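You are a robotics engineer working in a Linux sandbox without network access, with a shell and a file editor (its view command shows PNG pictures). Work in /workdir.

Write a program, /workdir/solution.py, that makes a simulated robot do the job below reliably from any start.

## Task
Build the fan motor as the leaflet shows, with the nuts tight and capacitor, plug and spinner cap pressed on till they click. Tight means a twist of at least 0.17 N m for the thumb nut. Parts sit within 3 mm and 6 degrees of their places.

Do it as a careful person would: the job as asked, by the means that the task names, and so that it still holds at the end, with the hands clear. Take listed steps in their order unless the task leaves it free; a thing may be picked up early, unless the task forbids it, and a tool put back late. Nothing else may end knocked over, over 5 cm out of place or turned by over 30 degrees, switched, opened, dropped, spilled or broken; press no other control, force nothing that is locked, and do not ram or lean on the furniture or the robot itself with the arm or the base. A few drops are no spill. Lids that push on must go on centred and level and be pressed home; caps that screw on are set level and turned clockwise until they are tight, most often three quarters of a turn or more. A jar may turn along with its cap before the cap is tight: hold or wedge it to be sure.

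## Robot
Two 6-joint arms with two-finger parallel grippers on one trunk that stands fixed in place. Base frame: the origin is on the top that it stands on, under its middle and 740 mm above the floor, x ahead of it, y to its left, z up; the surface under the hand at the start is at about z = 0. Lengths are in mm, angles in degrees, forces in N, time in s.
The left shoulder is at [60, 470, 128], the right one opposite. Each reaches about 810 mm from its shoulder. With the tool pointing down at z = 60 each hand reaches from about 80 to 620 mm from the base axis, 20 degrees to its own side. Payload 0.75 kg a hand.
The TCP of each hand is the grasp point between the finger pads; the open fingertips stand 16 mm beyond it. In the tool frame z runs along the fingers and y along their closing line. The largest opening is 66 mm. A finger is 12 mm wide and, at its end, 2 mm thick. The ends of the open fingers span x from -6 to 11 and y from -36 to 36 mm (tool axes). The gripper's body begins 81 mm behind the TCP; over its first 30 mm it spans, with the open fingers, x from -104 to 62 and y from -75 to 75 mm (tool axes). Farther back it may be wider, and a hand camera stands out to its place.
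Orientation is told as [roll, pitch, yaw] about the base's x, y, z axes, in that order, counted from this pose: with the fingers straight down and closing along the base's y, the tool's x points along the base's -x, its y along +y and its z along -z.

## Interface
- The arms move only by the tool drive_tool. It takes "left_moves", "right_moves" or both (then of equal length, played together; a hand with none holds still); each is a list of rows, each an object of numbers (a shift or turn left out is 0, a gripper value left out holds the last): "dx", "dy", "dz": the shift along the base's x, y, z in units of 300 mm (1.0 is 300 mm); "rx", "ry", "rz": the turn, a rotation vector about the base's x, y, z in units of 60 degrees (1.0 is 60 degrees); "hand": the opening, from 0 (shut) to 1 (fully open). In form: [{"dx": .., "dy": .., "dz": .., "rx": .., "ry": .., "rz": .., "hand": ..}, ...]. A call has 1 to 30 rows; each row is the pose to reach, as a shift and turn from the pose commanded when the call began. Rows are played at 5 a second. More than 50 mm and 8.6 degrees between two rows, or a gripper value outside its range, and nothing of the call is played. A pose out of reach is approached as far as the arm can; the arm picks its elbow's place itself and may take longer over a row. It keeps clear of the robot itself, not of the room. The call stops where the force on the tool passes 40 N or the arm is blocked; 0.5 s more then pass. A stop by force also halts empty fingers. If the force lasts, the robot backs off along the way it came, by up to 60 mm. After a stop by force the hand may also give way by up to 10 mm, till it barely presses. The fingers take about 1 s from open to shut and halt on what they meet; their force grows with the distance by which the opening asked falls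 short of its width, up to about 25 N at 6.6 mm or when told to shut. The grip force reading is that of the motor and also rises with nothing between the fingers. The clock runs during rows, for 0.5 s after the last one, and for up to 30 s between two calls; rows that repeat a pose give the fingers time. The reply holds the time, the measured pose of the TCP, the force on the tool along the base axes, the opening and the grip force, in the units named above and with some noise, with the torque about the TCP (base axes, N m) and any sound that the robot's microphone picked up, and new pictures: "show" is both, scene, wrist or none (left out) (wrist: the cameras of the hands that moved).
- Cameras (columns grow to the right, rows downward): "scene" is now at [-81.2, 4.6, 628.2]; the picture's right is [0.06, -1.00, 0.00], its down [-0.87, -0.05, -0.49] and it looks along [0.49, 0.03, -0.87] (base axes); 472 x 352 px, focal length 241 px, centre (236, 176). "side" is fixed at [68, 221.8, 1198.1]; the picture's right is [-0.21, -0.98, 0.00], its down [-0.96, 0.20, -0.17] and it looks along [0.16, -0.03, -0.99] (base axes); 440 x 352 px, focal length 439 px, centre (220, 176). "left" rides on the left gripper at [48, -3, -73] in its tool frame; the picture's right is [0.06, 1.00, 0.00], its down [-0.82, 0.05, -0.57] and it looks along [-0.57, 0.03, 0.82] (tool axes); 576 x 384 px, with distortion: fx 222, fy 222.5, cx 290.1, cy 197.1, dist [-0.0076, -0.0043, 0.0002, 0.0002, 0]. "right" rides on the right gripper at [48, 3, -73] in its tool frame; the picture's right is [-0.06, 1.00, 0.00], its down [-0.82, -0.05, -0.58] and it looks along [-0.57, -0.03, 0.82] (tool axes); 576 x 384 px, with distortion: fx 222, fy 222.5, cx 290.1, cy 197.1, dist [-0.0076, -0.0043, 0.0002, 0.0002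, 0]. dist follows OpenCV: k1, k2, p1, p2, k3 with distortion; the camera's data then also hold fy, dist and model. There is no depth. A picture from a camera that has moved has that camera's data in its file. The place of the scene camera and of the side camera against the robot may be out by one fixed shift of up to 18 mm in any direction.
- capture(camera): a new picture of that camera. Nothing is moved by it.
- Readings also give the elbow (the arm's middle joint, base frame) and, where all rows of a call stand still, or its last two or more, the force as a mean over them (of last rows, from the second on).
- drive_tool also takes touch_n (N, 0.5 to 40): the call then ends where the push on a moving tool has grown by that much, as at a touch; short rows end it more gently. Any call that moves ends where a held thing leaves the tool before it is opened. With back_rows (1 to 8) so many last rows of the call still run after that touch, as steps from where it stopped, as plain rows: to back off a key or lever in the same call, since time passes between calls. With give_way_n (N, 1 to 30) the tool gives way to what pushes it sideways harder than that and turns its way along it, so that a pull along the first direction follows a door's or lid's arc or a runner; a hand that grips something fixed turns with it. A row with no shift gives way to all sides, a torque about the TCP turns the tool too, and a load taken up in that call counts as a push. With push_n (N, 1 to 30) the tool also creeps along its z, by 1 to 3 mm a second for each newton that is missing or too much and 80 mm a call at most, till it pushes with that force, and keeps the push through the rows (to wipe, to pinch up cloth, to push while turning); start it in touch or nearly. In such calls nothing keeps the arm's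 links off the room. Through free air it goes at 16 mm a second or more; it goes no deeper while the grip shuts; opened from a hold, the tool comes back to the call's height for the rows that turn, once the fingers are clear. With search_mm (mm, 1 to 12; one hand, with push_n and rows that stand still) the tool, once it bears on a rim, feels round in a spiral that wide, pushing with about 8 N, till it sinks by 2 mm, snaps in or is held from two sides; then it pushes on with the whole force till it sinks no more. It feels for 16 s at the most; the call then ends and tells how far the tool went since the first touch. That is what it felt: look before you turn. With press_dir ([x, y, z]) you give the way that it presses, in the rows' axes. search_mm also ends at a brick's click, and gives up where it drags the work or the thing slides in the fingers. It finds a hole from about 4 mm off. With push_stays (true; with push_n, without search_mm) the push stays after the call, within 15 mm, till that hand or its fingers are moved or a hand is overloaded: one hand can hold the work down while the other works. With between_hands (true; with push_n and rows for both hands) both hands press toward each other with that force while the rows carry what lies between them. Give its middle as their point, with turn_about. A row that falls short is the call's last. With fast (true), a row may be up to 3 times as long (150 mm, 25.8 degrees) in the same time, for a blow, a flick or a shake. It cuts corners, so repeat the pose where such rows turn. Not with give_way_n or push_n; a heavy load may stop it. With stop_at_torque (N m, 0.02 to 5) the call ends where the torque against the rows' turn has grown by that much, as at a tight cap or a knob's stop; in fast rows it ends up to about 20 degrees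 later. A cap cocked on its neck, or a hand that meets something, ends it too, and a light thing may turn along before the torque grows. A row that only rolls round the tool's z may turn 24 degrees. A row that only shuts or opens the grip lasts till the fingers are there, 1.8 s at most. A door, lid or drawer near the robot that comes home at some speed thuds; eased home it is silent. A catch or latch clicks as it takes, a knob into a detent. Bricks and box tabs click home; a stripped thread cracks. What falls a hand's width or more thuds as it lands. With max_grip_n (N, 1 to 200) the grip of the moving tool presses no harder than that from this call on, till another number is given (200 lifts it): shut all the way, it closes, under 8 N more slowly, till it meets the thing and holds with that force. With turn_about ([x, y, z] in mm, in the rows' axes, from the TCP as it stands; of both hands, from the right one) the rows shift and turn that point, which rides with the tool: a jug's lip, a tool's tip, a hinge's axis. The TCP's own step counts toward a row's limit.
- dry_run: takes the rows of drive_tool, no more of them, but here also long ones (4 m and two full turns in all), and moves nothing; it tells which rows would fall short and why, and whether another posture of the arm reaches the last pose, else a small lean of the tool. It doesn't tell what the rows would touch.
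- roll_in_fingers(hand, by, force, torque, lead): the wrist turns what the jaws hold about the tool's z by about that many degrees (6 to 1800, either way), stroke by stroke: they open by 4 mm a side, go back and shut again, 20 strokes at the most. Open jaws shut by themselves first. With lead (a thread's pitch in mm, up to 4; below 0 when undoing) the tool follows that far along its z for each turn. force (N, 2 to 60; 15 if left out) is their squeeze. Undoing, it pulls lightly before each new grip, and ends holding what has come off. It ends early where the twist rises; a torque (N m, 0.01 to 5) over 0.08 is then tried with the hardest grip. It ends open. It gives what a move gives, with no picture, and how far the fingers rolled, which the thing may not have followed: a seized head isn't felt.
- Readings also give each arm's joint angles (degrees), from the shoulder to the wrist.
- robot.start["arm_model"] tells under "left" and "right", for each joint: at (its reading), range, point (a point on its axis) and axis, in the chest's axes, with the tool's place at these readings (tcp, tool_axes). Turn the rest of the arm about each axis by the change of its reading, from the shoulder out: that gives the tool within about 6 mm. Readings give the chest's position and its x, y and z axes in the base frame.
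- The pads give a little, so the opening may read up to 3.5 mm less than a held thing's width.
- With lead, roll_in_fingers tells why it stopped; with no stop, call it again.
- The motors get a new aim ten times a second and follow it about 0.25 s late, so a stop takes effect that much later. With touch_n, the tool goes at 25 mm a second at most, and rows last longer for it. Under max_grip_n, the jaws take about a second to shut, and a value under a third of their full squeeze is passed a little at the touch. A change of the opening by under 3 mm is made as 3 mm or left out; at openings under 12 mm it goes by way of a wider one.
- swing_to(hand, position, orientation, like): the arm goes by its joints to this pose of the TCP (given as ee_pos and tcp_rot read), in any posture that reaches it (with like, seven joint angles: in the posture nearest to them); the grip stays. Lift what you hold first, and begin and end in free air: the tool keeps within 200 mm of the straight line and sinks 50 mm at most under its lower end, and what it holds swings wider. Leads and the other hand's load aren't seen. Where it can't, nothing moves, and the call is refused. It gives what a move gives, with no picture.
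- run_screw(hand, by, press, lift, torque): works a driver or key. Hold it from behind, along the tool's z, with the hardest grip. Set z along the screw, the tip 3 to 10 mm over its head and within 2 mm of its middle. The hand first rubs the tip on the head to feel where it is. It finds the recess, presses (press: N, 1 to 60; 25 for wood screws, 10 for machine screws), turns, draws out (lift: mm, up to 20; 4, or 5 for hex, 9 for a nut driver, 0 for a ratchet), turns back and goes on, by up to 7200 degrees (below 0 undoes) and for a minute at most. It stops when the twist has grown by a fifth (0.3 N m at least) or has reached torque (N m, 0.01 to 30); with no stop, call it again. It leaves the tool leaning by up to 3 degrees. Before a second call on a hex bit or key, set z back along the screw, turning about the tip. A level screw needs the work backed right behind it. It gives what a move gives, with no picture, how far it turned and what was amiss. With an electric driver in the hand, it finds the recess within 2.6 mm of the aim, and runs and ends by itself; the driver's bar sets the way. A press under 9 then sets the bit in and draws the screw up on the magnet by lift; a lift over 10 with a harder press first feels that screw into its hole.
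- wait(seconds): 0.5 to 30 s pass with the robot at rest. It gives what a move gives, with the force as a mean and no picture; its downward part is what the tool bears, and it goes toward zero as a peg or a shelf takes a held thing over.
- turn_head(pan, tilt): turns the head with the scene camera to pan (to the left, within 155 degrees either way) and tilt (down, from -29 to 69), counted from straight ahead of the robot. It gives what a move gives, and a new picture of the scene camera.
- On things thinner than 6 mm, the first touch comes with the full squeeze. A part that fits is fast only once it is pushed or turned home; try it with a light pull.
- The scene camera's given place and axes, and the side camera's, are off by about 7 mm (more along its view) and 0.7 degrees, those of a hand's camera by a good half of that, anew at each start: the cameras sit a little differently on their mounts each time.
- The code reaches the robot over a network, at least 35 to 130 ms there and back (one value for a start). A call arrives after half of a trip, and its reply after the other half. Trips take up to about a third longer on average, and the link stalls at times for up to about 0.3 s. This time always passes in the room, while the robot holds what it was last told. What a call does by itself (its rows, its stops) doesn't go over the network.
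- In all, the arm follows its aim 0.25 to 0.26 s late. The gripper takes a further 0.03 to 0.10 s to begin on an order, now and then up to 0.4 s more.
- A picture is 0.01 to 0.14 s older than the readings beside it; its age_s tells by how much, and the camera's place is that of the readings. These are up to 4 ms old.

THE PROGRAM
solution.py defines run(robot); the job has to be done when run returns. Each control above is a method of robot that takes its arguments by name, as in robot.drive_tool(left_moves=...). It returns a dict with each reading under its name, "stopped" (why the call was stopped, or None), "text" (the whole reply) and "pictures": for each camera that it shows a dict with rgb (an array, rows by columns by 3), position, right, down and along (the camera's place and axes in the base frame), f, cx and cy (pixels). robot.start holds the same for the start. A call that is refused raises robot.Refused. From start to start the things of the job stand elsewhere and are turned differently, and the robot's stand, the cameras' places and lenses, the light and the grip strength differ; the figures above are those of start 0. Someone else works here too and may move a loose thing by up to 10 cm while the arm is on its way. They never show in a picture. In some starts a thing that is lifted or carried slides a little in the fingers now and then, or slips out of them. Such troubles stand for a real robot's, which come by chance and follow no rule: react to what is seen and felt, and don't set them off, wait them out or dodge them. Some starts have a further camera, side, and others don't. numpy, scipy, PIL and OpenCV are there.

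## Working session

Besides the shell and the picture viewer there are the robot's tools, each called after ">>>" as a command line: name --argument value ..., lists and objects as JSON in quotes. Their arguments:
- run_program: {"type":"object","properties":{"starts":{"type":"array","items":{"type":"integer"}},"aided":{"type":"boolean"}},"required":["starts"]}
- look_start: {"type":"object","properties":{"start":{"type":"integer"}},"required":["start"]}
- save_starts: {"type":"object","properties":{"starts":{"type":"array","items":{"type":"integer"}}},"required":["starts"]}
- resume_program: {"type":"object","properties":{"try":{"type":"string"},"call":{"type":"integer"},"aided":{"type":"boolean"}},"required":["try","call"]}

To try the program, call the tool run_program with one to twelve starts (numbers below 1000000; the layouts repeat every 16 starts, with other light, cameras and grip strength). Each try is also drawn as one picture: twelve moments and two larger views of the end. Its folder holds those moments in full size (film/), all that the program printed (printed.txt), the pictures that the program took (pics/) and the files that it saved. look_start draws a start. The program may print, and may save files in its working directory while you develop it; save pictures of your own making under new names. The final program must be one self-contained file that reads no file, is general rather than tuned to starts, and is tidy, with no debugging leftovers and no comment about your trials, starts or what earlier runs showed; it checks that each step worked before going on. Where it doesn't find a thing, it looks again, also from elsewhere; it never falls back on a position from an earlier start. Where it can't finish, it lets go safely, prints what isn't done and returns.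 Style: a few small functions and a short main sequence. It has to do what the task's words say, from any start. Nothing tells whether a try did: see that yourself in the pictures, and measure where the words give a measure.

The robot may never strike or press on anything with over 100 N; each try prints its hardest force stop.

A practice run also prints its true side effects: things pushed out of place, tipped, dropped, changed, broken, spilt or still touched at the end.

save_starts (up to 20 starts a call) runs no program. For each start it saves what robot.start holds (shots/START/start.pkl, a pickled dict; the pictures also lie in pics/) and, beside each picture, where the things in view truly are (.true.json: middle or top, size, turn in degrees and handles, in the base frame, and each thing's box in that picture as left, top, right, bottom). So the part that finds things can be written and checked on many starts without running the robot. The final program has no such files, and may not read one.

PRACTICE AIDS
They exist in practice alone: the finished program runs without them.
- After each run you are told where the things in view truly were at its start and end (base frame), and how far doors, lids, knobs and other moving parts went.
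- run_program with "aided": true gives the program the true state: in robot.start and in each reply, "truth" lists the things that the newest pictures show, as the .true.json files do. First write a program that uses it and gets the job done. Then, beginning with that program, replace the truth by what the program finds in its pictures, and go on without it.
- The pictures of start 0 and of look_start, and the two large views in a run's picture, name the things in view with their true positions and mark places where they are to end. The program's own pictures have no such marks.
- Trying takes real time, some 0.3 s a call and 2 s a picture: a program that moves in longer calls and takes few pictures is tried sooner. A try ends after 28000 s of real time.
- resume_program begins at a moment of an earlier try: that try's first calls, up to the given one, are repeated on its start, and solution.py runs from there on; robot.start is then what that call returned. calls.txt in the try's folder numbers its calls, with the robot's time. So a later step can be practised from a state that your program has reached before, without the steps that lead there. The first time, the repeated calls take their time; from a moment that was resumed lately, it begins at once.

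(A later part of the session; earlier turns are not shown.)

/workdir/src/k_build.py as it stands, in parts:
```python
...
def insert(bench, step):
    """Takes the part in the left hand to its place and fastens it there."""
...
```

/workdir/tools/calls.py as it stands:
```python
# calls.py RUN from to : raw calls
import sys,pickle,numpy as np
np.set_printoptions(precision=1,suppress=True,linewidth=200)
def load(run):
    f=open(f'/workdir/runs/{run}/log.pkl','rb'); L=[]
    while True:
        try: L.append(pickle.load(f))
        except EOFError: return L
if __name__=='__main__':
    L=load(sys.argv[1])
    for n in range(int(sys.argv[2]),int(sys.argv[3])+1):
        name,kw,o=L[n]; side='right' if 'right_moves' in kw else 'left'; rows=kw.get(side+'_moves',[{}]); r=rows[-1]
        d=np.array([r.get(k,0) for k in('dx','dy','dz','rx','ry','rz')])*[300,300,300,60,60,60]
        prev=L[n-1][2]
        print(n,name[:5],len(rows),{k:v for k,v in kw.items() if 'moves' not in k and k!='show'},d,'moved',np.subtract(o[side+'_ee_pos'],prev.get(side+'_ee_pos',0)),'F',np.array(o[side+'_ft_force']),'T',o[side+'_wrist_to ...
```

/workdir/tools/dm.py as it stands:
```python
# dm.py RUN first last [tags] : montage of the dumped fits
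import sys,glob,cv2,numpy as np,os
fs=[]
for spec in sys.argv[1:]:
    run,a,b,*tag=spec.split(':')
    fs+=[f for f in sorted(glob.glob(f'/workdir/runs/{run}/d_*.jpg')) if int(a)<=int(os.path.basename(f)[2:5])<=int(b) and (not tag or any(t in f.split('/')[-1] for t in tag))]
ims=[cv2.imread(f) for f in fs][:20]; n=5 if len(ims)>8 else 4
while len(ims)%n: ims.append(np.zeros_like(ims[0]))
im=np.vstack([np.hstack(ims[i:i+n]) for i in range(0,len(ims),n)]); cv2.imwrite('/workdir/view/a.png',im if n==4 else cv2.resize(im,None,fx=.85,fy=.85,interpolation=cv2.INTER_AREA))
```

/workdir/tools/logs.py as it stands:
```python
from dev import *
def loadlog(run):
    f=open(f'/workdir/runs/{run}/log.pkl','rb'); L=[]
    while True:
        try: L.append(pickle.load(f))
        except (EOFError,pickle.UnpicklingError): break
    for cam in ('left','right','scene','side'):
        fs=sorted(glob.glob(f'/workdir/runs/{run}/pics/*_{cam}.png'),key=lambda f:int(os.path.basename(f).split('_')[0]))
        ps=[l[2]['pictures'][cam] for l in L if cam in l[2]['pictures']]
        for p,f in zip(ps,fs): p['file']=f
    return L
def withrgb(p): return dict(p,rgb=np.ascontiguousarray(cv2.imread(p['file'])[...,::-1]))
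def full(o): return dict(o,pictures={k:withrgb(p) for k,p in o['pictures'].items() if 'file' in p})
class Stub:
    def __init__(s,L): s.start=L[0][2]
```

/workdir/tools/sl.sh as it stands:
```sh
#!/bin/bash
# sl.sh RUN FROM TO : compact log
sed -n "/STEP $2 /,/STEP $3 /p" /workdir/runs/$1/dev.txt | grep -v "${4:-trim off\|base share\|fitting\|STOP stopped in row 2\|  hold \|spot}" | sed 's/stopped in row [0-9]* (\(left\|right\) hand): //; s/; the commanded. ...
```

```bash
cd /workdir; python3 tools/calls.py 011_start0 304 317 130; python3 - <<'E'
import sys; sys.path.insert(0,'/workdir/tools')
from calls import load
import collections,re
for s in (0,1,2,6,8,9):
    L=load(f'011_start{s}'); keys=collections.Counter(k for _,_,o in L for k in o)
    rare=[k for k,c in keys.items() if c<len(L)*0.8]
    print(s,rare)
    for n,(nm,kw,o) in enumerate(L):
        for k in rare:
            if k in o and ('sound' in k or 'heard' in k or 'micro' in k): print('  ',n,k,o[k])
L=load('011_start0'); print(L[311][2]['text'])
E
grep -A22 CRASH runs/011_start8/dev.txt | tail -1; grep -h "Refused" runs/011_start[89]/dev.txt | cut -c1-400
```

```text
304 drive 1 {} [ 0.7  0.1  2.4 -0.3 -0.5 -0. ] moved [-0.1  0.2 -0.1] F [-1.8  0.6 -1.3] T [-0.12, -0.09, -0.01] gap 24.9 
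305 drive 4 {'touch_n': 8} [ 0.8 -1.1 -9.5  1.   0.8  0. ] moved [ 0.6 -0.7 -6.4] F [-0.6  1.5  0.8] T [0.02, 0.03, -0.03] gap 24.9 
306 drive 1 {} [-1.9  2.  11.3 -1.3 -0.8  0. ] moved [-0.3  0.3 -0.5] F [ 2.6 -4.5  0.2] T [0.05, 0.05, 0.01] gap 24.9 
307 drive 3 {'touch_n': 10} [ -0.7   0.3 -12.5  -0.9  -0.4  -0.1] moved [-0.2  0.  -7.1] F [ 2.6 -4.   6.2] T [0.17, 0.07, 0.0] gap 24.9 
308 drive 1 {} [ 1.5 -1.  -5.1  0.8  0.3 -0.1] moved [ 0.  -0.2  0. ] F [0.5 0.2 6.2] T [0.02, -0.05, 0.01] gap 24.9 
309 drive 8 {'touch_n': 14} [ -0.1   0.1 -15.    0.9   0.7   0. ] moved [ 0.4  0.  -1.1] F [-1.1  1.5 -0.7] T [-0.01, -0.02, -0.01] gap 25.2 stopped in row 8 (left hand): the force on the tool changed by as much as was asked; the commanded pose now lies on the row's line
310 drive 1 {} [ 0.2  0.   2.8 -0.3 -0.2  0.1] moved [-0.1  0.1  0. ] F [-0.2  1.  -1.9] T [0.13, 0.1, 0.04] gap 25.2 
311 drive 7 {'touch_n': 22} [ -0.5   0.4 -13.9   1.4   1.    0.1] moved [ 0.2 -0.2  0. ] F [-0.8  0.4 12.2] T [0.19, 0.19, -0.01] gap 25.2 
312 drive 1 {} [ 0.6 -0.5 13.9 -1.4 -1.  -0.1] moved [-0.1 -0.1 -0.1] F [ 0.2 -0.8  3.8] T [0.16, 0.21, -0.02] gap 25.2 
313 drive 7 {'touch_n': 30} [ -0.6   0.5 -13.9   1.4   1.    0.1] moved [-0.2 -0.2  0. ] F [ 0.1  0.9 11.8] T [0.12, 0.11, 0.01] gap 25.2 
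314 drive 1 {} [ 0.6 -0.5 13.8 -1.4 -1.1 -0.3] moved [0.1 0.  0.1] F [-1.4  0.1 -0.5] T [-0.11, 0.1, 0.0] gap 25.2 
315 drive 7 {'touch_n': 32} [ -0.1   0.9 -13.8   1.5   0.9  -0.2] moved [-0.2 -0.1 -0.1] F [ 0.  -1.1 12. ] T [0.22, 0.24, 0.0] gap 25.2 
316 drive 2 {} [0 0 0 0 0 0] moved [-0.3 -0.1  0.1] F [-1.9  1.2  0. ] T [-0.03, -0.04, -0.01] gap 41.2 
317 drive 6 {} [-2.2  0.7 65.7 -3.3 -2.   0.1] moved [ 0.2 -0.6 42.6] F [ 0.6  1.  -2.7] T [-0.08, -0.07, 0.01] gap 41.2 
0 ['arm_model', "left joints allow a turn about the tool's z of", 'left_mean force', 'right_mean force', "right joints allow a turn about the tool's z of", 'stopped in row 5 (right hand)', 'stopped in row 8 (left hand)', 'heard']
   309 heard snap
1 ['arm_model', 'left_mean force', 'right_mean force', "right joints allow a turn about the tool's z of", 'stopped in row 5 (left hand)', 'stopped in row 3 (left hand)', 'stopped in row 16 (left hand)', 'stopped in row 6 (left hand)', 'stopped in row 5 (right hand)', 'stopped in row 4 (left hand)']
2 ['arm_model', "left joints allow a turn about the tool's z of", 'left_mean force', 'right_mean force', "right joints allow a turn about the tool's z of", 'stopped in row 3 (right hand)', 'stopped in row 8 (right hand)', 'stopped in row 5 (right hand)', 'stopped in row 4 (right hand)', 'stopped in row 6 (right hand)', 'stopped in row 4 (left hand)', 'stopped in row 10 (left hand)', 'stopped in row 5 (left hand)', 'stopped in row 16 (left hand)', 'stopped in row 2 (left hand)']
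6 ['arm_model', 'left_mean force', 'right_mean force', "right joints allow a turn about the tool's z of", 'stopped in row 5 (left hand)', 'stopped in row 3 (left hand)', 'stopped in row 1 (left hand)', 'stopped in row 5 (right hand)', 'stopped in row 2 (left hand)']
8 ['arm_model', 'left_mean force', 'right_mean force', "right joints allow a turn about the tool's z of", 'stopped in row 16 (left hand)', 'stopped in row 1 (left hand)', 'stopped in row 3 (left hand)', 'stopped in row 2 (left hand)']
9 ['arm_model', "left joints allow a turn about the tool's z of", 'left_mean force', 'right_mean force', "right joints allow a turn about the tool's z of", 'stopped in row 5 (right hand)']
time_s: 840.7
left_ee_pos: [319.2, 128.1, 172.3]
left_tcp_rot: [1.7, 0.8, -105.3]
left_ft_force: [-0.8, 0.4, 12.2]
left_wrist_torque: [0.19, 0.19, -0.01]
left_finger_gap: 25.2
left_finger_force: 25.3
left_joint angles: [53.6, 13.5, 0.0, 83.1, -1.7, 82.6, -51.6]
left_elbow: [135.9, 367.1, 406.0]
right_ee_pos: [250.7, -400.4, 266.0]
right_tcp_rot: [-0.5, -0.2, 18.2]
right_ft_force: [0.4, 0.7, -0.3]
right_wrist_torque: [0.02, 0.03, -0.02]
right_finger_gap: 48.7
right_finger_force: 0.1
right_joint angles: [20.5, -29.1, 0.0, 110.2, -0.5, 98.8, 2.2]
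right_elbow: [-28.1, -503.1, 419.0]
left joints allow a turn about the tool's z of: [120.0, -220.0]
chest position: [0.1, 0.1, 127.9]
chest axes: [[1.0, 0.0, 0.0001], [0.0, 1.0, 0.0001], [-0.0001, -0.0001, 1.0]]
head pan, tilt: [3.3, 60.5]
Refused: row 2 steps farther than a row can; nothing moved
Refused: row 2 steps farther than a row can; nothing moved
```

```bash
cd /workdir; ls runs/011_start6/d_* | tr '\n' ' ' | sed 's/runs.011_start6.//g' | cut -c1-600; python3 tools/dm.py 011_start6:7:21
```

```text
d_001_refit.jpg d_002_hold.jpg d_003_hold.jpg d_004_refit.jpg d_005_refit.jpg d_006_hold.jpg d_007_hold.jpg d_008_base.jpg d_009_base.jpg d_010_built.jpg d_011_refit.jpg d_012_hold.jpg d_013_hold.jpg d_014_refit.jpg d_015_refit.jpg d_016_refit.jpg d_017_hold.jpg d_018_hold.jpg d_019_base.jpg d_020_base.jpg d_021_built.jpg d_022_refit.jpg d_023_hold.jpg d_024_hold.jpg d_025_base.jpg d_026_guide.jpg d_027_hold.jpg d_028_base.jpg d_029_guide.jpg d_030_hold.jpg d_031_base.jpg d_032_guide.jpg d_033_base.jpg d_034_built.jpg d_035_refit.jpg d_036_hold.jpg d_037_hold.jpg d_038_base.jpg d_039_guide.jpg
```

View /workdir/view/a.png

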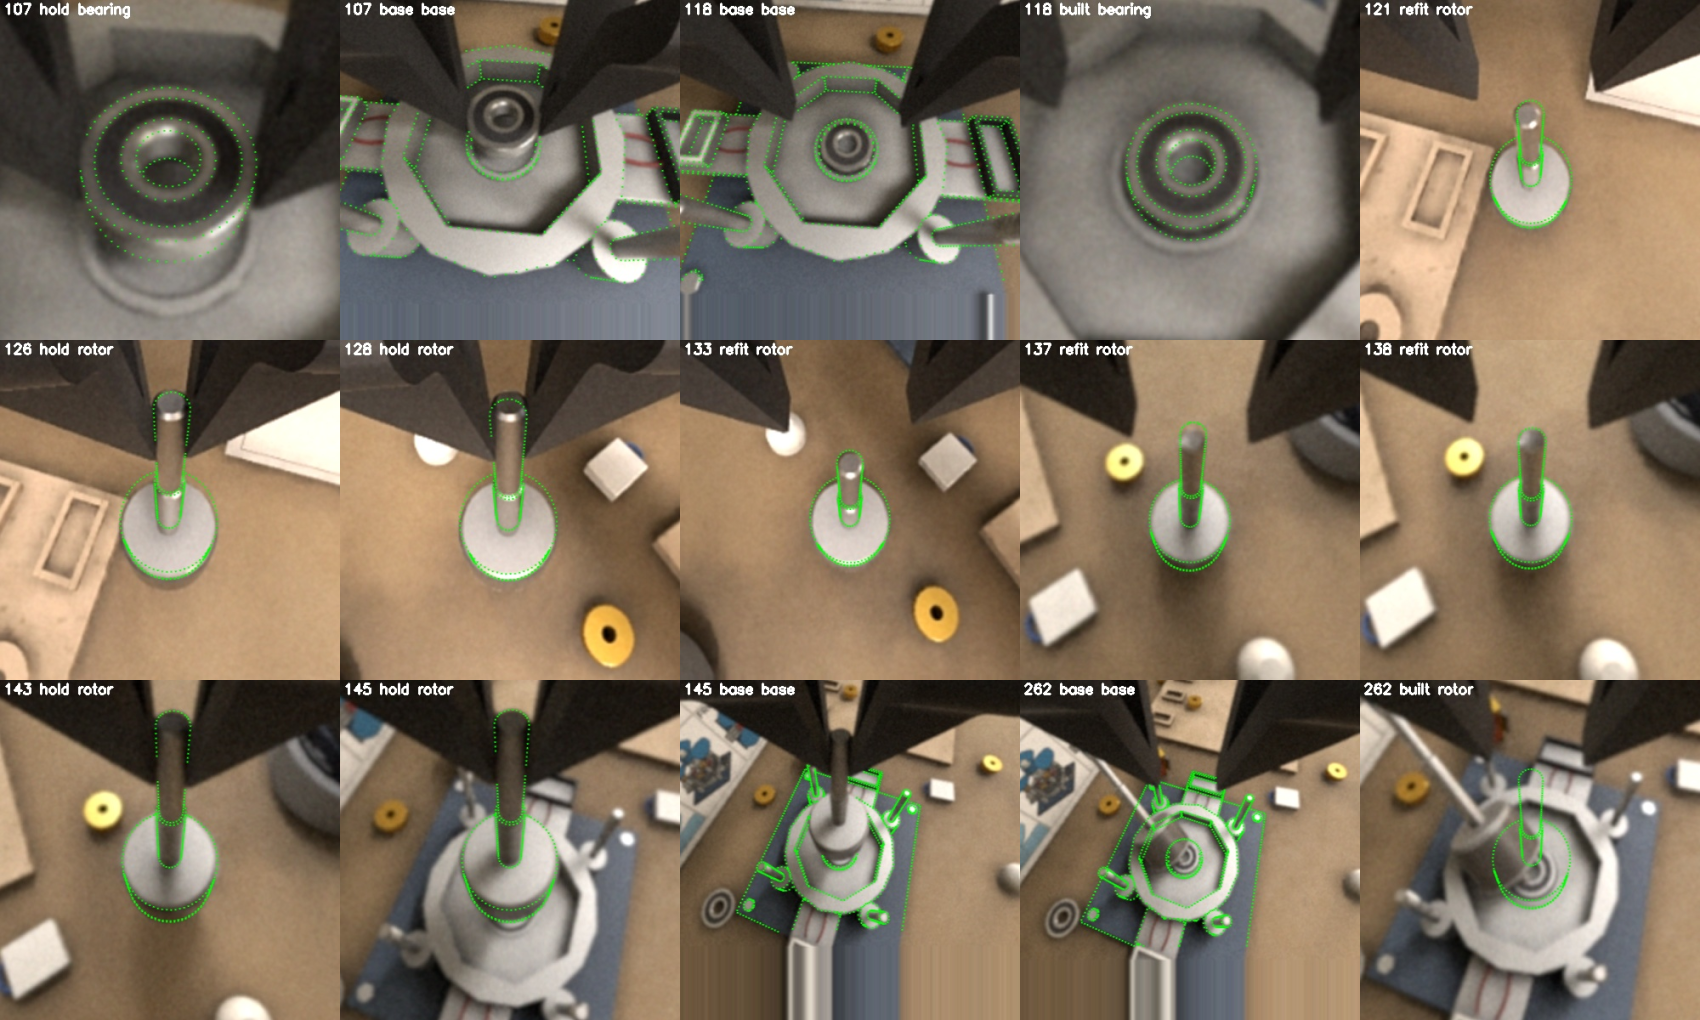

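```bash
cd /workdir; X="base share\|fitting\|spot\|trim\|plan\|refit\|STEP\|at grip\|put \|down \|gripped\|over rim"; tools/sl.sh 011_start1 2 99 "$X" 130 | head -50; tools/sl.sh 011_start2 14 0 "base share\|fitting\|spot\|trim\|over rim" 170 | head -70
```

```text
[225 581s] hold red pole gap 12.6 len 616 [0.42 0.36 0.38 0.42] [-0.6 0.03 0.72 0.1 -0.12 0.17]
[227 589s] hold red pole gap 12.6 len 616 [0.4 0.4 0.36 0.4 ] [0.14 0.24 0.06 -0.26 0.07 -0.53]
[227 589s] guide stator yoke share 0.40 len 1508 [0.13 0.31 -0.33 -0.09 0. -0.14]
[233 596s] dipped -2.0 [-0.74 0.06 35.49 0.19 -0.18 0.01] push 0.2
[241 604s] dipped -2.1 [-0.11 -0.68 23.98 0. -0.28 0.07] push 1.8
[245 608s] seated [0.48 -0.32 0.65 0.22 -0.16 -0.1 ] push 1.0
[247 611s] RESULT red pole True height 0.6 tight q 0.67 [0.56 0.85 -0.12 0.23 -1.43 -1.02] free q 0.68 [0.72 0.49 -1.5 0.29 -1.62 
[255 634s] hold red pole gap 12.6 len 605 [0.42 0.35 0.35 0.42] [-0.51 -0.12 0.61 0.9 -0.05 -0.66]
[257 645s] hold red pole gap 12.6 len 601 [0.42 0.36 0.42 0.42] [0.08 0.04 0.05 -0.03 0.22 -0.26]
[280 688s] hold red pole gap 12.6 len 606 [0.41 0.36 0.38 0.41] [-0.71 -0.08 1.25 0.2 -0.16 0.35]
[282 696s] hold red pole gap 12.6 len 609 [0.38 0.38 0.35 0.38] [0.1 -0.15 0.49 0.17 0.3 -0.35]
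[282 696s] guide stator yoke share 0.41 len 1375 [-0.12 0.04 -0.1 0.11 -0.06 0.13]
[294 709s] dipped -4.5 [-1.74 -0.79 33.03 -0.8 1.6 0.27] push -2.7
[300 715s] dipped -2.0 [0.36 -0.15 24.08 -0.08 0.52 0.24] push 1.1
[302 718s] seated [0.42 0.54 -0.26 0.01 -0.19 0.15] push 9.8
[304 722s] RESULT red pole True height -0.3 tight q 0.62 [0.01 -0.78 -0.1 -0.33 -0.82 0.07] free q 0.64 [0.35 -0.61 -0.83 -0.41 -1
[312 740s] hold yellow pole gap 12.6 len 604 [0.32 0.32 0.27 0.33] [-0.61 0.03 0.48 0.12 -0.75 -0.57]
[314 749s] hold yellow pole gap 12.6 len 604 [0.34 0.34 0.27 0.34] [-0. -0.09 -0.45 0.18 -0.2 -0.12]
[314 749s] guide stator yoke share 0.41 len 1465 [0.09 -0.11 0.42 0.28 0.14 0.15]
[325 761s] dipped -3.5 [-0.33 -0.29 33.99 0.34 0.55 -0.23] push -0.9
[335 771s] dipped -1.5 [-0.3 -0.67 24.58 -0.06 0.05 -0.18] push 1.5
[340 776s] dipped -0.2 [0.91 0.54 25.92 0.15 -0.25 -0.28] push 1.8
[345 781s] dipped 1.5 [-0. -2.05 27.55 -0.55 -0.07 -0.29] push 3.0
[352 789s] dipped 1.5 [-1.61 1.36 27.56 0.04 0.35 -0.07] push 4.9
[359 796s] dipped 0.3 [0.89 -1.26 26.4 -0.15 -0.26 0.02] push 1.7
[369 806s] dipped 1.7 [1.51 -0.51 27.81 0.97 -1.63 -0.1 ] push 1.4
[379 817s] dipped 0.3 [0.99 0.89 26.38 2.05 -1.11 0.02] push 1.8
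[386 824s] dipped 1.2 [-2.32 1.7 27.34 2.24 -0.4 0.06] push 1.3
[393 832s] dipped 1.5 [-1.8 -1.06 27.6 0.04 -0.15 -0.18] push -1.3
[403 842s] dipped 2.1 [2.26 -4.53 28.22 1.82 1.28 -0.36] push 4.5
[411 851s] dipped 1.2 [1.5 0.26 27.29 -0.34 -0.36 -0.19] push 6.5
[412 852s] MISHAP the yellow pole would not go in
[414 862s] hold yellow pole gap 12.6 len 610 [0.34 0.34 0.34 0.34] [0.41 0.17 0.19 -0.18 0.62 -0.38]
[425 881s] hold yellow pole gap 12.6 len 606 [0.36 0.36 0.26 0.36] [-0.56 0.47 -0.34 -0.42 -1. -0.12]
[427 889s] hold yellow pole gap 12.6 len 605 [0.33 0.26 0.27 0.33] [0.01 -0.12 -0.24 0.2 -0.17 -0.07]
[427 889s] guide stator yoke share 0.40 len 1414 [1.17 -0.4 -0.14 -0.08 0.38 0. ]
[433 895s] dipped -4.8 [-0.55 0.58 32.74 0.44 0.9 0.23] push -1.4
[439 901s] dipped -1.6 [0.66 0.01 24.46 0.34 0.3 0.28] push 0.0
[445 908s] dipped -2.0 [0.57 0.69 24.11 0.74 0.11 0.18] push -1.9
[449 912s] seated [-0.6 0.08 3.63 0.24 0.22 -0.09] push 0.8
[451 915s] RESULT yellow pole True height 3.6 tight q 0.62 [0.29 -0.02 -0.02 0.26 -0.94 -0.66] free q 0.60 [0.44 0.29 0.08 0.61 -1
[81 341s] STEP 14 plug cpu 62
[81 341s] plan plug [369.99 -0.21 5.35] move right cost 14.0 lean 52 width 24 tool tilt 38 [inf 15.86 13.96]
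[86 378s] refit plug q 0.66 [0.48 0.43] [2.4 -0.93 0.99 -0.11 0.03 0.14]
[95 390s] STOP the force on the tool passed its limit at 44 N (the readings are from after the stop)
[98 395s] STOP the force on the tool passed its limit at 44 N (the readings are from after the stop)
[100 399s] at grip [-0.03 7.03 -30.49 -3.11 0.21 0.12] push 19.7
[100 399s] gripped gap 46.0 (width 24.0) force 0.2
[102 401s] MISHAP the fingers missed the plug
[106 420s] plan plug [370.14 -0.9 5.63] move right cost 14.1 lean 52 width 24 tool tilt 38 [inf 15.85 14.07]
[108 432s] refit plug q 0.75 [0.54 0.56] [2.24 -0.25 0.66 -0.07 -0.04 0.61]
[116 443s] STOP the force on the tool passed its limit at 45 N (the readings are from after the stop)
[119 448s] STOP the force on the tool passed its limit at 42 N (the readings are from after the stop)
[122 453s] at grip [-0.57 6.84 -30.44 -2.91 0.19 0.38] push 30.0
[122 453s] gripped gap 46.0 (width 24.0) force 0.0
[124 456s] MISHAP the fingers missed the plug
[128 476s] plan plug [369.81 -0.67 5.61] move right cost 14.4 lean 52 width 24 tool tilt 37 [inf 15.85 14.4 ]
[132 498s] refit plug q 0.70 [0.49 0.5 ] [2.8 -1.06 0.59 -0.09 -0.08 -0.13]
[140 509s] STOP the force on the tool passed its limit at 45 N (the readings are from after the stop)
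[143 514s] STOP the force on the tool passed its limit at 42 N (the readings are from after the stop)
[146 519s] at grip [0.85 7.45 -31.02 -3.41 0.22 -0.09] push 32.4
[146 519s] gripped gap 46.0 (width 24.0) force 0.0
[148 522s] MISHAP the fingers missed the plug
[148 522s] STEP 15 capacitor cpu 77
[148 522s] plan capacitor [142.25 -202.21 12.03] move right cost 13.7 lean 75 width 38 tool tilt 26 [inf 13.73]
[151 535s] refit capacitor q 0.66 [0.16 0.33] [2.51 2.17 0.8 0.92 0.45 -0.99]
[159 544s] STOP the force on the tool passed its limit at 40 N (the readings are from after the stop)
[162 548s] at grip [-1.06 -0.24 0.16 -0.31 -0.28 0.41] push 0.5
[163 549s] gripped gap 14.9 (width 38.0) force 32.7
[165 552s] MISHAP the fingers missed the capacitor
[176 596s] plan capacitor [150.18 -186.93 20.49] move left cost 7.0 lean 45 width 16 tool tilt 47 [inf 6.96 7.43]
[181 622s] refit capacitor q 0.57 [0.4 0.4] [1.28 1.94 -1.68 -0.28 0.42 -0.7 ]
[185 627s] at grip [-0.11 0.65 0.1 -0.06 -0.16 -0.1 ] push 2.5
[186 628s] gripped gap 14.9 (width 15.6) force 32.9
[187 630s] hold capacitor gap 14.9 len 310 [0.3 0.3 0.24 0.3 ] [-0.27 0.06 1.14 -0.58 1.14 -0.45]
[187 630s] put capacitor cost [1.86] at [110. 138. 0.] axis [0. -0. 1.]
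[190 644s] hold capacitor gap 14.9 len 266 [0.54 0.54 0.54 0.6 ] [0.51 -0.58 0.48 2.95 1.9 -0.15]
[193 648s] down [2.25 -2.01 -1.15 -0.08 -0.31 -0.64] push 3.3
[195 651s] refit capacitor q 0.74 [0.49 0.49] [-0.16 0.21 -1.05 0.11 -0.02 -2.25]
[195 651s] plan capacitor [112.08 136.17 13.95] direct left cost 0.4 lean 0 width 16 tool tilt 0 [0.44]
[196 656s] refit capacitor q 0.70 [0.47 0.46] [-0.02 -0.4 0.19 -0.14 -0.43 0.31]
[200 661s] at grip [0.8 0.85 -0.99 -0.02 -0.16 0. ] push -1.2
[201 663s] gripped gap 14.7 (width 15.6) force 33.2
[202 664s] hold capacitor gap 14.7 len 318 [0.48 0.49 0.49 0.49] [-0.52 -0.1 0.24 0.22 -1.25 -0.1 ]
[204 674s] hold capacitor gap 14.7 len 318 [0.42 0.42 0.42 0.43] [-0. -0.23 0.17 0.48 0.32 0.49]
[211 681s] dipped -2.6 [-1.06 0.03 5.91 0.2 0.43 -0.36] push -0.7
[213 683s] seated [0.99 -0.8 7.65 0.02 0.03 0.13] push 8.1
[215 686s] pressed 14 [-0.51 -1.11 9.15 0.01 0.03 -0.18] push -1.5 False []
[217 690s] pressed 22 [1.56 -2.54 7.6 -0.9 -0.26 -0.17] push 17.1 False []
[219 694s] pressed 30 [1.68 -2.68 7.62 -0.8 -0.16 -0.07] push 16.3 False []
[221 698s] pressed 32 [1.5 -2.94 7.42 -0.89 -0.16 0.03] push 17.7 False []
[223 700s] RESULT capacitor False height 7.6 tight q 0.58 [-1.62 -2.53 0.42 1.44 0.34 0.21] free q 0.84 [1.62 -4.35 5.72 -1.96 -1.62 -0.44]
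[223 700s] STEP 0 bearing cpu 99
```

```bash
cd /workdir; python3 tools/calls.py 011_start2 86 101 40 | cut -c1-210; python3 tools/calls.py 011_start2 209 217 40| cut -c1-210; python3 tools/dm.py 011_start2:1:14
```

```text
86 drive 5 {} [ 17.2  28.4 -69.2   0.1  -0.1  -0.1] moved [ 16.7  28.6 -72. ] F [-2.6 -7.2  0.7] T [-0.09, 0.05, -0.08] gap 46.0 
87 drive 1 {} [-0.5 -2.1  1.2 -0.6 -0.2  0.2] moved [0.5 0.  0.2] F [0.4 2.6 1.5] T [-0.05, 0.06, -0.1] gap 46.0 
88 drive 8 {'touch_n': 10} [ 23.7 -13.4 -32.5  -0.5  -0.2  -0. ] moved [ 3.5 -1.8 -3.2] F [1.3 0.5 1.2] T [0.07, 0.06, 0.04] gap 46.0 stopped in row 3 (right hand): the force
89 drive 1 {} [-1.   1.1  3.3  0.4  0.2  0. ] moved [-1.7  0.9  5.3] F [-1.7 -7.3 -0.5] T [0.07, -0.05, 0.09] gap 46.0 
90 drive 9 {'touch_n': 10} [ 20.2 -11.8 -29.   -0.6   0.3  -0.2] moved [ 4.9 -2.4 -3.6] F [-2.5 -6.9 -0.3] T [0.09, -0.05, 0.05] gap 46.0 stopped in row 8 (right hand): the force
91 drive 1 {} [-0.5  1.   3.7  0.4 -0.   0.1] moved [-0.2  0.7  2.8] F [-2.4 -7.4  0.3] T [0.11, -0.07, 0.05] gap 46.0 
92 drive 8 {'touch_n': 10} [ 16.5 -10.1 -31.2  -0.5   0.1  -0.2] moved [ 0.4 -0.1 -5.8] F [-2.3 -4.7 -1.9] T [0.07, -0.03, 0.09] gap 46.0 stopped in row 5 (right hand): the force
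93 drive 5 {} [ 15.8  -9.7 -24.4  -0.2  -0.1  -0.3] moved [ 1.4  2.4 -0.7] F [-17.9  -9.8  18.5] T [1.17, -0.43, 0.87] gap 46.0 
94 drive 5 {} [ 14.  -10.8 -18.6  -1.2   0.5  -1.2] moved [0.6 1.9 0. ] F [-24.5  -3.8  30.2] T [1.07, -0.5, 0.86] gap 46.0 
95 drive 5 {} [ 13.3 -11.  -16.4  -2.    1.   -1.6] moved [-0.5 -0.5 -0.1] F [ 0.6 -0.4  0.5] T [0.02, 0.09, -0.04] gap 46.0 stopped in row 5 (right hand): the force
96 drive 5 {} [ 17.7 -13.7 -18.4  -1.9  -0.3  -1.7] moved [1.6 1.6 0.2] F [-11.    0.3   8.6] T [0.08, -0.28, 0.12] gap 46.0 
97 drive 6 {} [ 12.1 -11.6 -16.4  -1.8   1.5  -1.9] moved [-1.  -0.6 -0.3] F [-21.   -0.3  21.5] T [0.65, -0.63, 0.63] gap 46.0 
98 drive 5 {} [ 14.1 -14.8 -20.9  -2.4   0.1  -1.3] moved [ 0.1 -0.6  0.7] F [-1.8 -6.3 -0.7] T [0.13, -0.04, 0.06] gap 46.0 stopped in row 5 (right hand): the force
99 drive 5 {} [ 16.2 -13.9 -19.6  -1.5   0.4  -1.7] moved [ 1.3  1.9 -0.2] F [-7.9 10.7 15.4] T [-0.2, 0.06, -0.16] gap 46.0 
100 drive 5 {} [ 12.1 -15.4 -18.8  -2.8   1.3  -1.7] moved [-0.3 -0.7  0.1] F [-16.9   4.2  19.7] T [-0.07, -0.24, 0.08] gap 46.0 
101 drive 2 {} [0 0 0 0 0 0] moved [ 0.  -0.1 -0.1] F [-18.    3.1  20.2] T [0.02, -0.36, 0.13] gap 46.0 
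209 drive 2 {} [ 0.4  0.8 -9.4  1.1  0.2 -0.4] moved [0.7 0.  0.1] F [ 0.5 -1.7  0.8] T [0.13, 0.03, 0.02] gap 14.7 
210 drive 1 {} [-0.7  0.2 -6.8  0.5  0.4  0.1] moved [0. 0. 0.] F [-1.3  3.2 -0.4] T [-0.09, -0.1, -0.02] gap 14.7 
211 drive 4 {'touch_n': 8} [-0.4  1.  -9.4  1.   0.4  0. ] moved [-1.2  0.5 -5. ] F [-1.6  3.9 -0.7] T [-0.06, -0.07, -0.03] gap 14.7 stopped in row 4 (left hand): the force 
212 drive 1 {} [-0.8  0.6  1.6 -0.  -0.1  0.1] moved [ 0.3 -0.1  4.7] F [-1.9  4.3 -0.7] T [-0.09, -0.06, -0.03] gap 14.7 
213 drive 2 {'touch_n': 10} [  0.6   0.8 -12.4   0.1  -0.3   0.3] moved [ 1.5 -0.7 -2.9] F [ 0.6 -0.6  8.1] T [0.07, 0.22, -0.02] gap 14.7 
214 drive 1 {} [-0.3 -2.1 14.2 -0.4  0.  -0.1] moved [ 0.2 -0.8  5.7] F [-2.7  4.9 -1.4] T [-0.1, -0.05, -0.03] gap 14.7 
215 drive 11 {'touch_n': 14} [ -1.9   1.3 -20.3   0.3   0.2  -0.3] moved [-1.7  0.5 -4.2] F [-1.   4.4 -1.5] T [-0.14, -0.07, -0.02] gap 14.7 stopped in row 10 (left hand): the force
216 drive 1 {} [ 2.   0.   3.6 -0.4 -0.1  0.3] moved [ 0.3 -0.3  4.2] F [-1.4  4.  -1.1] T [-0.11, -0.08, -0.01] gap 14.7 
217 drive 12 {'touch_n': 22} [  0.6   1.9 -21.8   0.3   0.2   0.1] moved [ 1.5 -0.6 -5.7] F [-0.6  1.7 17.1] T [0.34, 0.21, -0.04] gap 14.7 
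```

View /workdir/view/a.png

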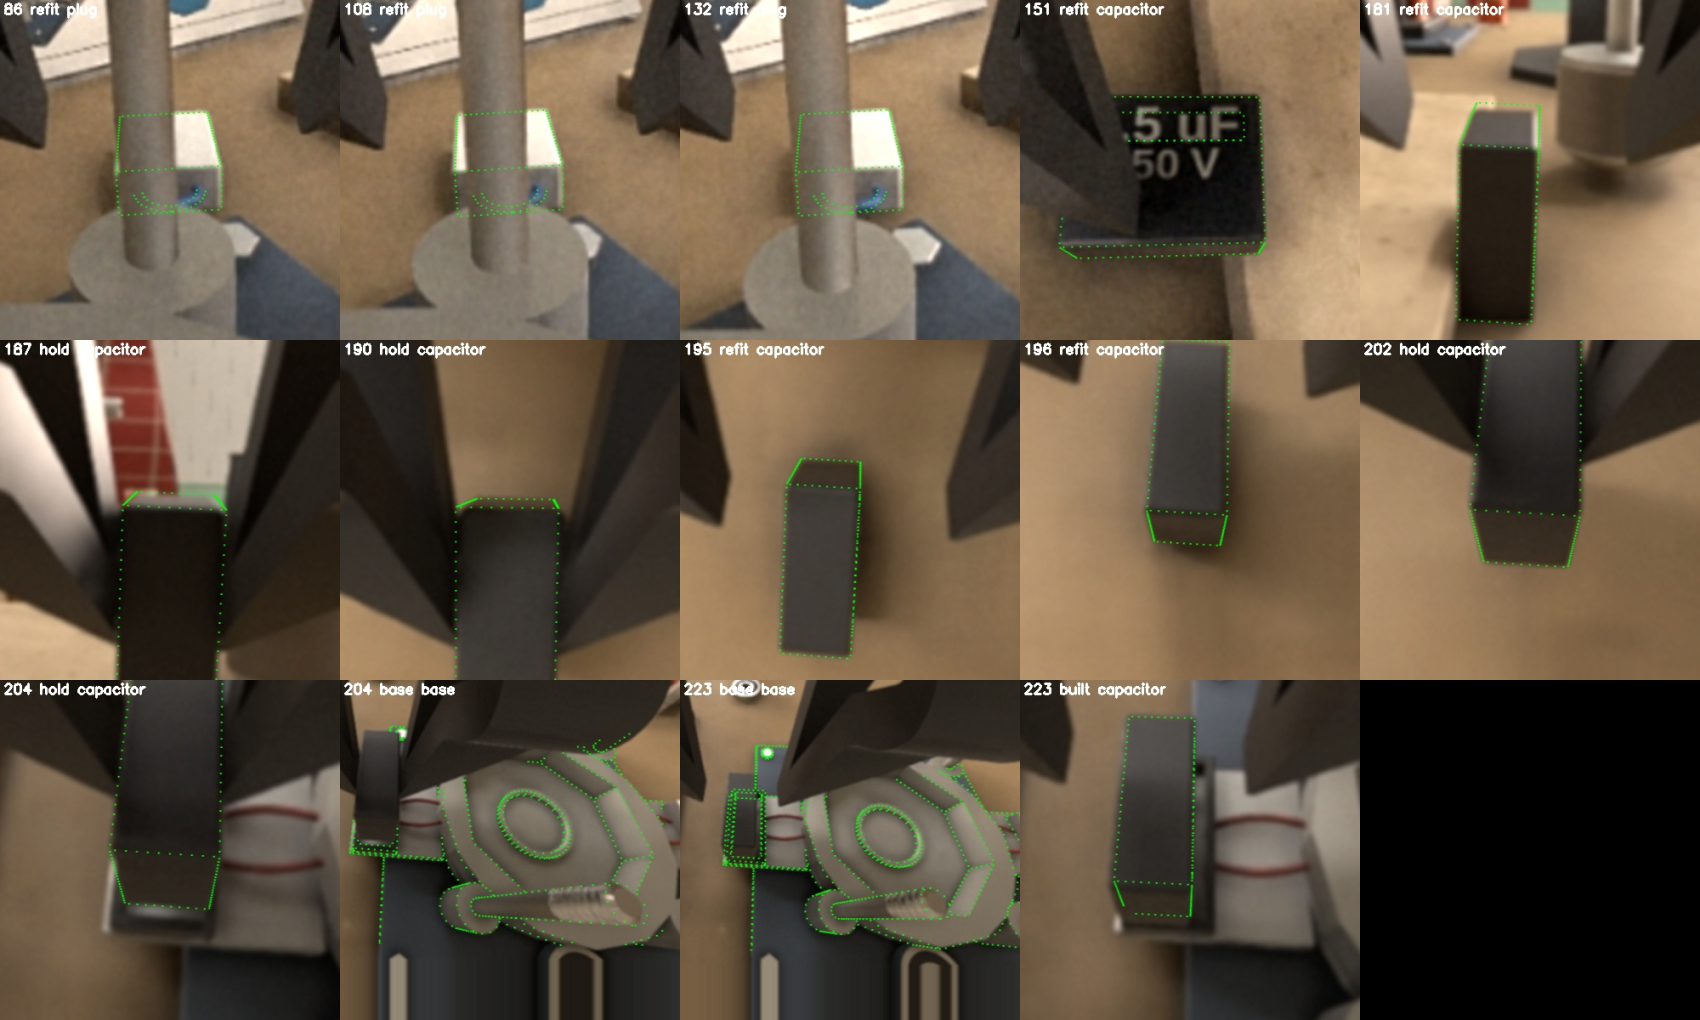

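```bash
cd /workdir; python3 - <<'E'
import sys; sys.path.insert(0,'/workdir/tools')
from calls import load
import collections,re,numpy as np
np.set_printoptions(precision=1,suppress=True,linewidth=200)
msgs=collections.Counter()
for s in (0,1,2,6,8,9):
    L=load(f'011_start{s}')
    for n,(nm,kw,o) in enumerate(L[:-1]):
        if o.get('stopped'):
            m=re.sub(r'\d+','N',o['stopped']); msgs[m]+=1
            side='right' if 'right_moves' in kw else 'left'
            k2=L[n+1][1]; r=k2.get(side+'_moves',[{}])[-1]
            if 'asked' in m and r.get('dz'): print(s,n,'tn',kw.get('touch_n'),'Fz %.1f'%o[side+'_ft_force'][2],'next cmd',np.array([r.get(k,0) for k in('dx','dy','dz')])*300,'moved',np.subtract(L[n+1][2][side+'_ee_pos'],o[side+'_ee_pos']),'Fz %.1f'%L[n+1][2][side+'_ft_force'][2])
for m,c in msgs.items(): print(c,m)
E
```

```text
0 80 tn 6 Fz 0.0 next cmd [2.4 1.7 4.3] moved [ 1.5 -0.3  2.7] Fz -1.5
0 107 tn 6 Fz -0.5 next cmd [1.6 0.3 3. ] moved [-0.4 -0.7 -0.1] Fz -1.4
0 242 tn 10 Fz 3.4 next cmd [-0.4 -1.4  7.7] moved [-2.   2.2  0.6] Fz -2.8
0 269 tn 6 Fz -0.2 next cmd [0.5 0.8 3. ] moved [-0.4 -1.   0.3] Fz -0.8
0 309 tn 14 Fz -0.7 next cmd [0.2 0.  2.8] moved [-0.1  0.1  0. ] Fz -1.9
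1 168 tn 6 Fz -2.7 next cmd [ 0.4 -0.9  1.2] moved [-1.2  2.4 -0.1] Fz -5.2
1 214 tn 10 Fz -1.6 next cmd [ 0.7 -0.4  2.7] moved [-0.4  0.4  0. ] Fz -5.0
1 243 tn 10 Fz -1.5 next cmd [ 0.8 -0.2  2.5] moved [-0.1  0.   1.1] Fz -1.4
1 260 tn 6 Fz -0.8 next cmd [0.7 0.8 2.3] moved [-0.6 -1.9  0.5] Fz -1.8
1 271 tn 10 Fz -1.5 next cmd [ 0.3 -0.  -2.7] moved [ 0.2 -0.7 -4.1] Fz 1.7
1 393 tn 8 Fz -1.3 next cmd [ 1.9 -0.8 16.1] moved [1.2 0.6 3.6] Fz -3.3
1 447 tn 10 Fz -2.6 next cmd [ 0.6 -2.1  4.3] moved [ 0.2 -0.3  4.5] Fz -1.7
2 88 tn 10 Fz 1.2 next cmd [-1.   1.1  3.3] moved [-1.7  0.9  5.3] Fz -0.5
2 90 tn 10 Fz -0.3 next cmd [-0.5  1.   3.7] moved [-0.2  0.7  2.8] Fz 0.3
2 92 tn 10 Fz -1.9 next cmd [ 15.8  -9.7 -24.4] moved [ 1.4  2.4 -0.7] Fz 18.5
2 110 tn 10 Fz 0.1 next cmd [-0.4  1.   3.8] moved [0.  1.  2.1] Fz 0.2
2 112 tn 10 Fz 0.3 next cmd [-0.5  1.   3.8] moved [ 0.3 -0.4  1.8] Fz -0.6
2 114 tn 10 Fz -0.6 next cmd [ 15.  -10.6 -24.9] moved [ 0.9  2.  -0.9] Fz 19.1
2 134 tn 10 Fz 0.2 next cmd [-0.4  1.   3.7] moved [-0.5  0.   0.5] Fz -1.3
2 136 tn 10 Fz -0.6 next cmd [-0.4  1.   3.7] moved [-0.6 -0.8  1.6] Fz -0.5
2 138 tn 10 Fz -0.7 next cmd [ 16.4 -10.5 -29.1] moved [ 1.2  1.  -5. ] Fz 20.4
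2 153 tn 10 Fz 4.9 next cmd [-0.  -0.5  0.9] moved [ 0.  -0.1  0.1] Fz 4.6
2 155 tn 10 Fz 0.7 next cmd [-0.  -0.5  0.9] moved [ 0.  -0.1  0.1] Fz 0.9
2 157 tn 10 Fz 5.7 next cmd [ -7.4  10.7 -16.5] moved [-1.7  6.3 -1.4] Fz 29.2
2 211 tn 8 Fz -0.7 next cmd [-0.8  0.6  1.6] moved [ 0.3 -0.1  4.7] Fz -0.7
2 215 tn 14 Fz -1.5 next cmd [2.  0.  3.6] moved [ 0.3 -0.3  4.2] Fz -1.1
2 261 tn 8 Fz -0.6 next cmd [0.8 0.1 2.4] moved [0.2 0.7 0.7] Fz -1.8
2 558 tn 10 Fz -5.8 next cmd [ 0.1 -1.6  4.1] moved [0.2 0.2 0.8] Fz -6.7
6 92 tn 6 Fz 4.3 next cmd [-0.1 -0.9  1.6] moved [-0.4  1.9 -0.1] Fz 2.3
6 94 tn 6 Fz 2.8 next cmd [ 0.4 -0.9  1.7] moved [-0.1  1.3  0.1] Fz -0.6
6 114 tn 10 Fz 3.2 next cmd [ 0.8 -0.6  2.7] moved [0.1 0.5 1.4] Fz 0.9
6 256 tn 10 Fz -0.6 next cmd [0.8 0.5 2.8] moved [-2.2  2.6  0.9] Fz -6.3
6 258 tn 10 Fz 1.2 next cmd [-0.3 -0.4  2.8] moved [-1.1  1.8  0.2] Fz -4.1
8 136 tn 10 Fz -0.1 next cmd [ 0.5 -0.2  2.7] moved [-0.9  1.2  0.5] Fz -1.5
8 160 tn 10 Fz -2.6 next cmd [ 0.2 -0.4  2.8] moved [-0.2 -0.1  1.3] Fz -2.9
8 162 tn 10 Fz 0.9 next cmd [-0.  -0.8  2.8] moved [-0.2  0.5  1.7] Fz -2.3
9 154 tn 6 Fz -0.8 next cmd [2.3 1.8 4.4] moved [ 0.3 -0.5  2.4] Fz -0.5
18 stopped in row N (right hand): the force on the tool changed by as much as was asked; the commanded pose now lies on the row's line, as far along as the tool got
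29 stopped in row N (left hand): the force on the tool changed by as much as was asked; the commanded pose now lies on the row's line, as far along as the tool got
7 stopped in row N (right hand): the force on the tool passed its limit at N N (the readings are from after the stop); the commanded pose is now the measured one
```

```bash
cd /workdir; python3 - <<'E'
import json
d=json.load(open('shots/0/pics/000_scene.true.json'))
for t in (d if isinstance(d,list) else d.get('things',d)):
    print({k:v for k,v in t.items() if k!='box'}) if t.get('name') in('rotor','thumb nut','motor bearing') or 1 and len(str(t))>400 else 0
E
grep -n "refit spinner\|refit rotor\|refit bearing" runs/011_start0/dev.txt | cut -c1-150; ls runs/011_start0/d_* | sed 's/runs.011_start0.//g' | tr '\n' ' ' | cut -c1-1200; cat tools/rp.py tools/q3.py
```

```text
{'name': 'motor bearing', 'centre': [335.0, -163.0, 17.0], 'size': [30.0, 30.0, 9.0], 'yaw': -141.0, 'tilt': 0, 'foot_top_z': [12.0, 21.0]}
{'name': 'rotor', 'centre': [487.0, -215.0, 71.0], 'size': [42.0, 42.0, 142.0], 'yaw': 118.0, 'tilt': 0, 'foot_top_z': [0.0, 142.0]}
{'name': 'motor bearing', 'centre': [415.0, 72.0, 5.0], 'size': [30.0, 30.0, 9.0], 'yaw': 11.0, 'tilt': 0, 'foot_top_z': [0.0, 9.0]}
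{'name': 'thumb nut', 'centre': [171.0, 77.0, 8.0], 'size': [23.0, 23.0, 15.0], 'yaw': 36.0, 'tilt': 0, 'foot_top_z': [0.0, 15.0]}
{'name': 'thumb nut', 'centre': [249.0, 137.0, 18.0], 'size': [23.0, 23.0, 15.0], 'yaw': 157.0, 'tilt': 0, 'foot_top_z': [10.0, 25.0]}
{'name': 'thumb nut', 'centre': [138.0, 135.0, 8.0], 'size': [23.0, 23.0, 15.0], 'yaw': -25.0, 'tilt': 0, 'foot_top_z': [0.0, 15.0]}
{'name': 'thumb nut', 'centre': [203.0, 134.0, 8.0], 'size': [23.0, 23.0, 15.0], 'yaw': 96.0, 'tilt': 0, 'foot_top_z': [0.0, 15.0]}
69:[71 346s]    refit bearing q 0.73 [0.43 0.21] [ 1.42  1.05  1.53  0.01  0.06 -0.06]
77:[84 370s]    refit bearing q 0.90 [0.56 0.56] [ 0.   -0.46 -0.22 -0.16  0.19 -0.19]
79:[89 391s]    refit bearing q -0.46 [0.02 0.02] [ 0.4  -0.45  0.26  0.    0.02 -0.01]
84:[97 426s]    refit bearing q 0.80 [0.46 0.46] [-2.08 -0.22  1.27 -0.11  0.16  0.48]
93:[111 450s]    refit bearing q 0.93 [0.58 0.58] [ 0.32 -0.92 -0.43 -0.12  0.08  0.89]
95:[116 472s]    refit bearing q 1.10 [0.62 0.54] [ 1.42 -0.41 -0.4   0.35 -0.09  0.5 ]
116:[139 519s]    refit rotor q 0.60 [0.36 0.37] [-0.75  2.01  0.04  0.24 -0.31  0.45]
124:[150 541s]    refit rotor q 0.57 [0.41 0.4 ] [-0.19  0.1  -0.44  0.13  0.17  0.93]
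126:[154 558s]    refit rotor q 0.68 [0.46 0.49] [ 0.63  1.46  0.09  0.79 -0.09 -1.54]
189:[218 661s]    refit bearing q 0.89 [0.41 0.41] [-0.18 -0.16  0.3  -0.04 -0.03 -0.42]
216:[250 718s]    refit spinner cap q 0.36 [0.21 0.26] [-3.77  0.29  9.55  0.02 -0.    0.96]
221:[254 737s]    refit spinner cap q 0.41 [0.26 0.27] [ 0.85  0.05 10.    0.03  0.02 -0.34]
226:[258 754s]    refit spinner cap q 0.88 [0.64 0.63] [-0.25  0.04  0.09  0.13  0.04 -0.37]
236:[273 779s]    refit spinner cap q 0.90 [0.56 0.56] [ 0.06 -0.05 -0.2  -0.07 -0.03 -0.15]
238:[277 797s]    refit spinner cap q 0.73 [0.56 0.56] [ 0.61 -0.25  0.12  0.17  0.01  0.23]
d_001_refit.jpg d_002_hold.jpg d_003_hold.jpg d_004_refit.jpg d_005_refit.jpg d_006_refit.jpg d_007_hold.jpg d_008_hold.jpg d_009_refit.jpg d_010_refit.jpg d_011_hold.jpg d_012_hold.jpg d_013_base.jpg d_014_base.jpg d_015_built.jpg d_016_refit.jpg d_017_hold.jpg d_018_hold.jpg d_019_refit.jpg d_020_refit.jpg d_021_hold.jpg d_022_hold.jpg d_023_base.jpg d_024_base.jpg d_025_built.jpg d_026_refit.jpg d_027_hold.jpg d_028_hold.jpg d_029_base.jpg d_030_guide.jpg d_031_base.jpg d_032_built.jpg d_033_refit.jpg d_034_hold.jpg d_035_hold.jpg d_036_base.jpg d_037_guide.jpg d_038_base.jpg d_039_built.jpg d_040_refit.jpg d_041_refit.jpg d_042_refit.jpg d_043_hold.jpg d_044_hold.jpg d_045_refit.jpg d_046_refit.jpg d_047_hold.jpg d_048_hold.jpg d_049_base.jpg d_050_guide.jpg d_051_base.jpg d_052_built.jpg 
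# replays the pictures of a logged run as Views
from logs import *
def logviews(run,upto=999):
    L=loadlog(run); st=Stub(L); arms={h:Arm(st,h) for h in ('left','right')}; V=[]
    for n,(name,kw,o) in enumerate(L[1:upto+1],1):
        for h,a in arms.items():
            if h+'_ee_pos' in o: a.note(o)
            if h in o['pictures'] and 'file' in o['pictures'][h]: v=View(a,withrgb(o['pictures'][h])); v.n=n; V.append(v)
    return L,(arms['left'],arms['right']),V
def whiten(arms,V):
    for a in arms:
        a.white=np.median([v.table for v in V[:17] if v.arm is a],axis=0)
    for v in V: v.table=v.table_colour(v.arm.white)
from rp import *
import zlib
def cp(run,tag='survey'):
    f=glob.glob(f'/workdir/runs/{run}/cp_*_{tag}.z')[0]; return f,int(os.path.basename(f).split('_')[1])
def truth(st):
    T={}
    for f in glob.glob(f'/workdir/shots/{st%16}/pics/*.true.json'):
        j=json.load(open(f)); 
        for t in (j if isinstance(j,list) else j.get('things',j.get('truth'))): T[(t['name'],tuple(np.round(t.get('centre',t.get('middle',t.get('top'))))))]=t
    return list(T.values())
def calviews(run,upto=None):
    f,n=cp(run); L,arms,V=logviews(run,upto or n); b,d=restored(Stub(L),[s.kind for s in STEPS],f)
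    for a,c in zip(arms,b.arms): a.offsets,a.mount,a.white=c.offsets,c.mount,c.white
    for v in V: v.place(); v.table=v.table_colour(v.arm.white)
    return L,b,V
if __name__=='__main__':
    ims=[]
    for st in (0,1,4,13):
        L,b,V=calviews(f'008_start{st}'); t=[t for t in truth(st) if t['name']=='rotor'][0]; print(t)
        c=np.array(t.get('centre',t.get('middle'))); at=shift(*c-[0,0,71])
        for v in best_views(V,c,60,3): ims.append(draw(v,[(ROTOR,at)],2.6,150,masked=False))
    cv2.imwrite('/workdir/view/a.png',np.vstack([np.hstack(ims[i:i+4]) for i in (0,4,8)]))
```

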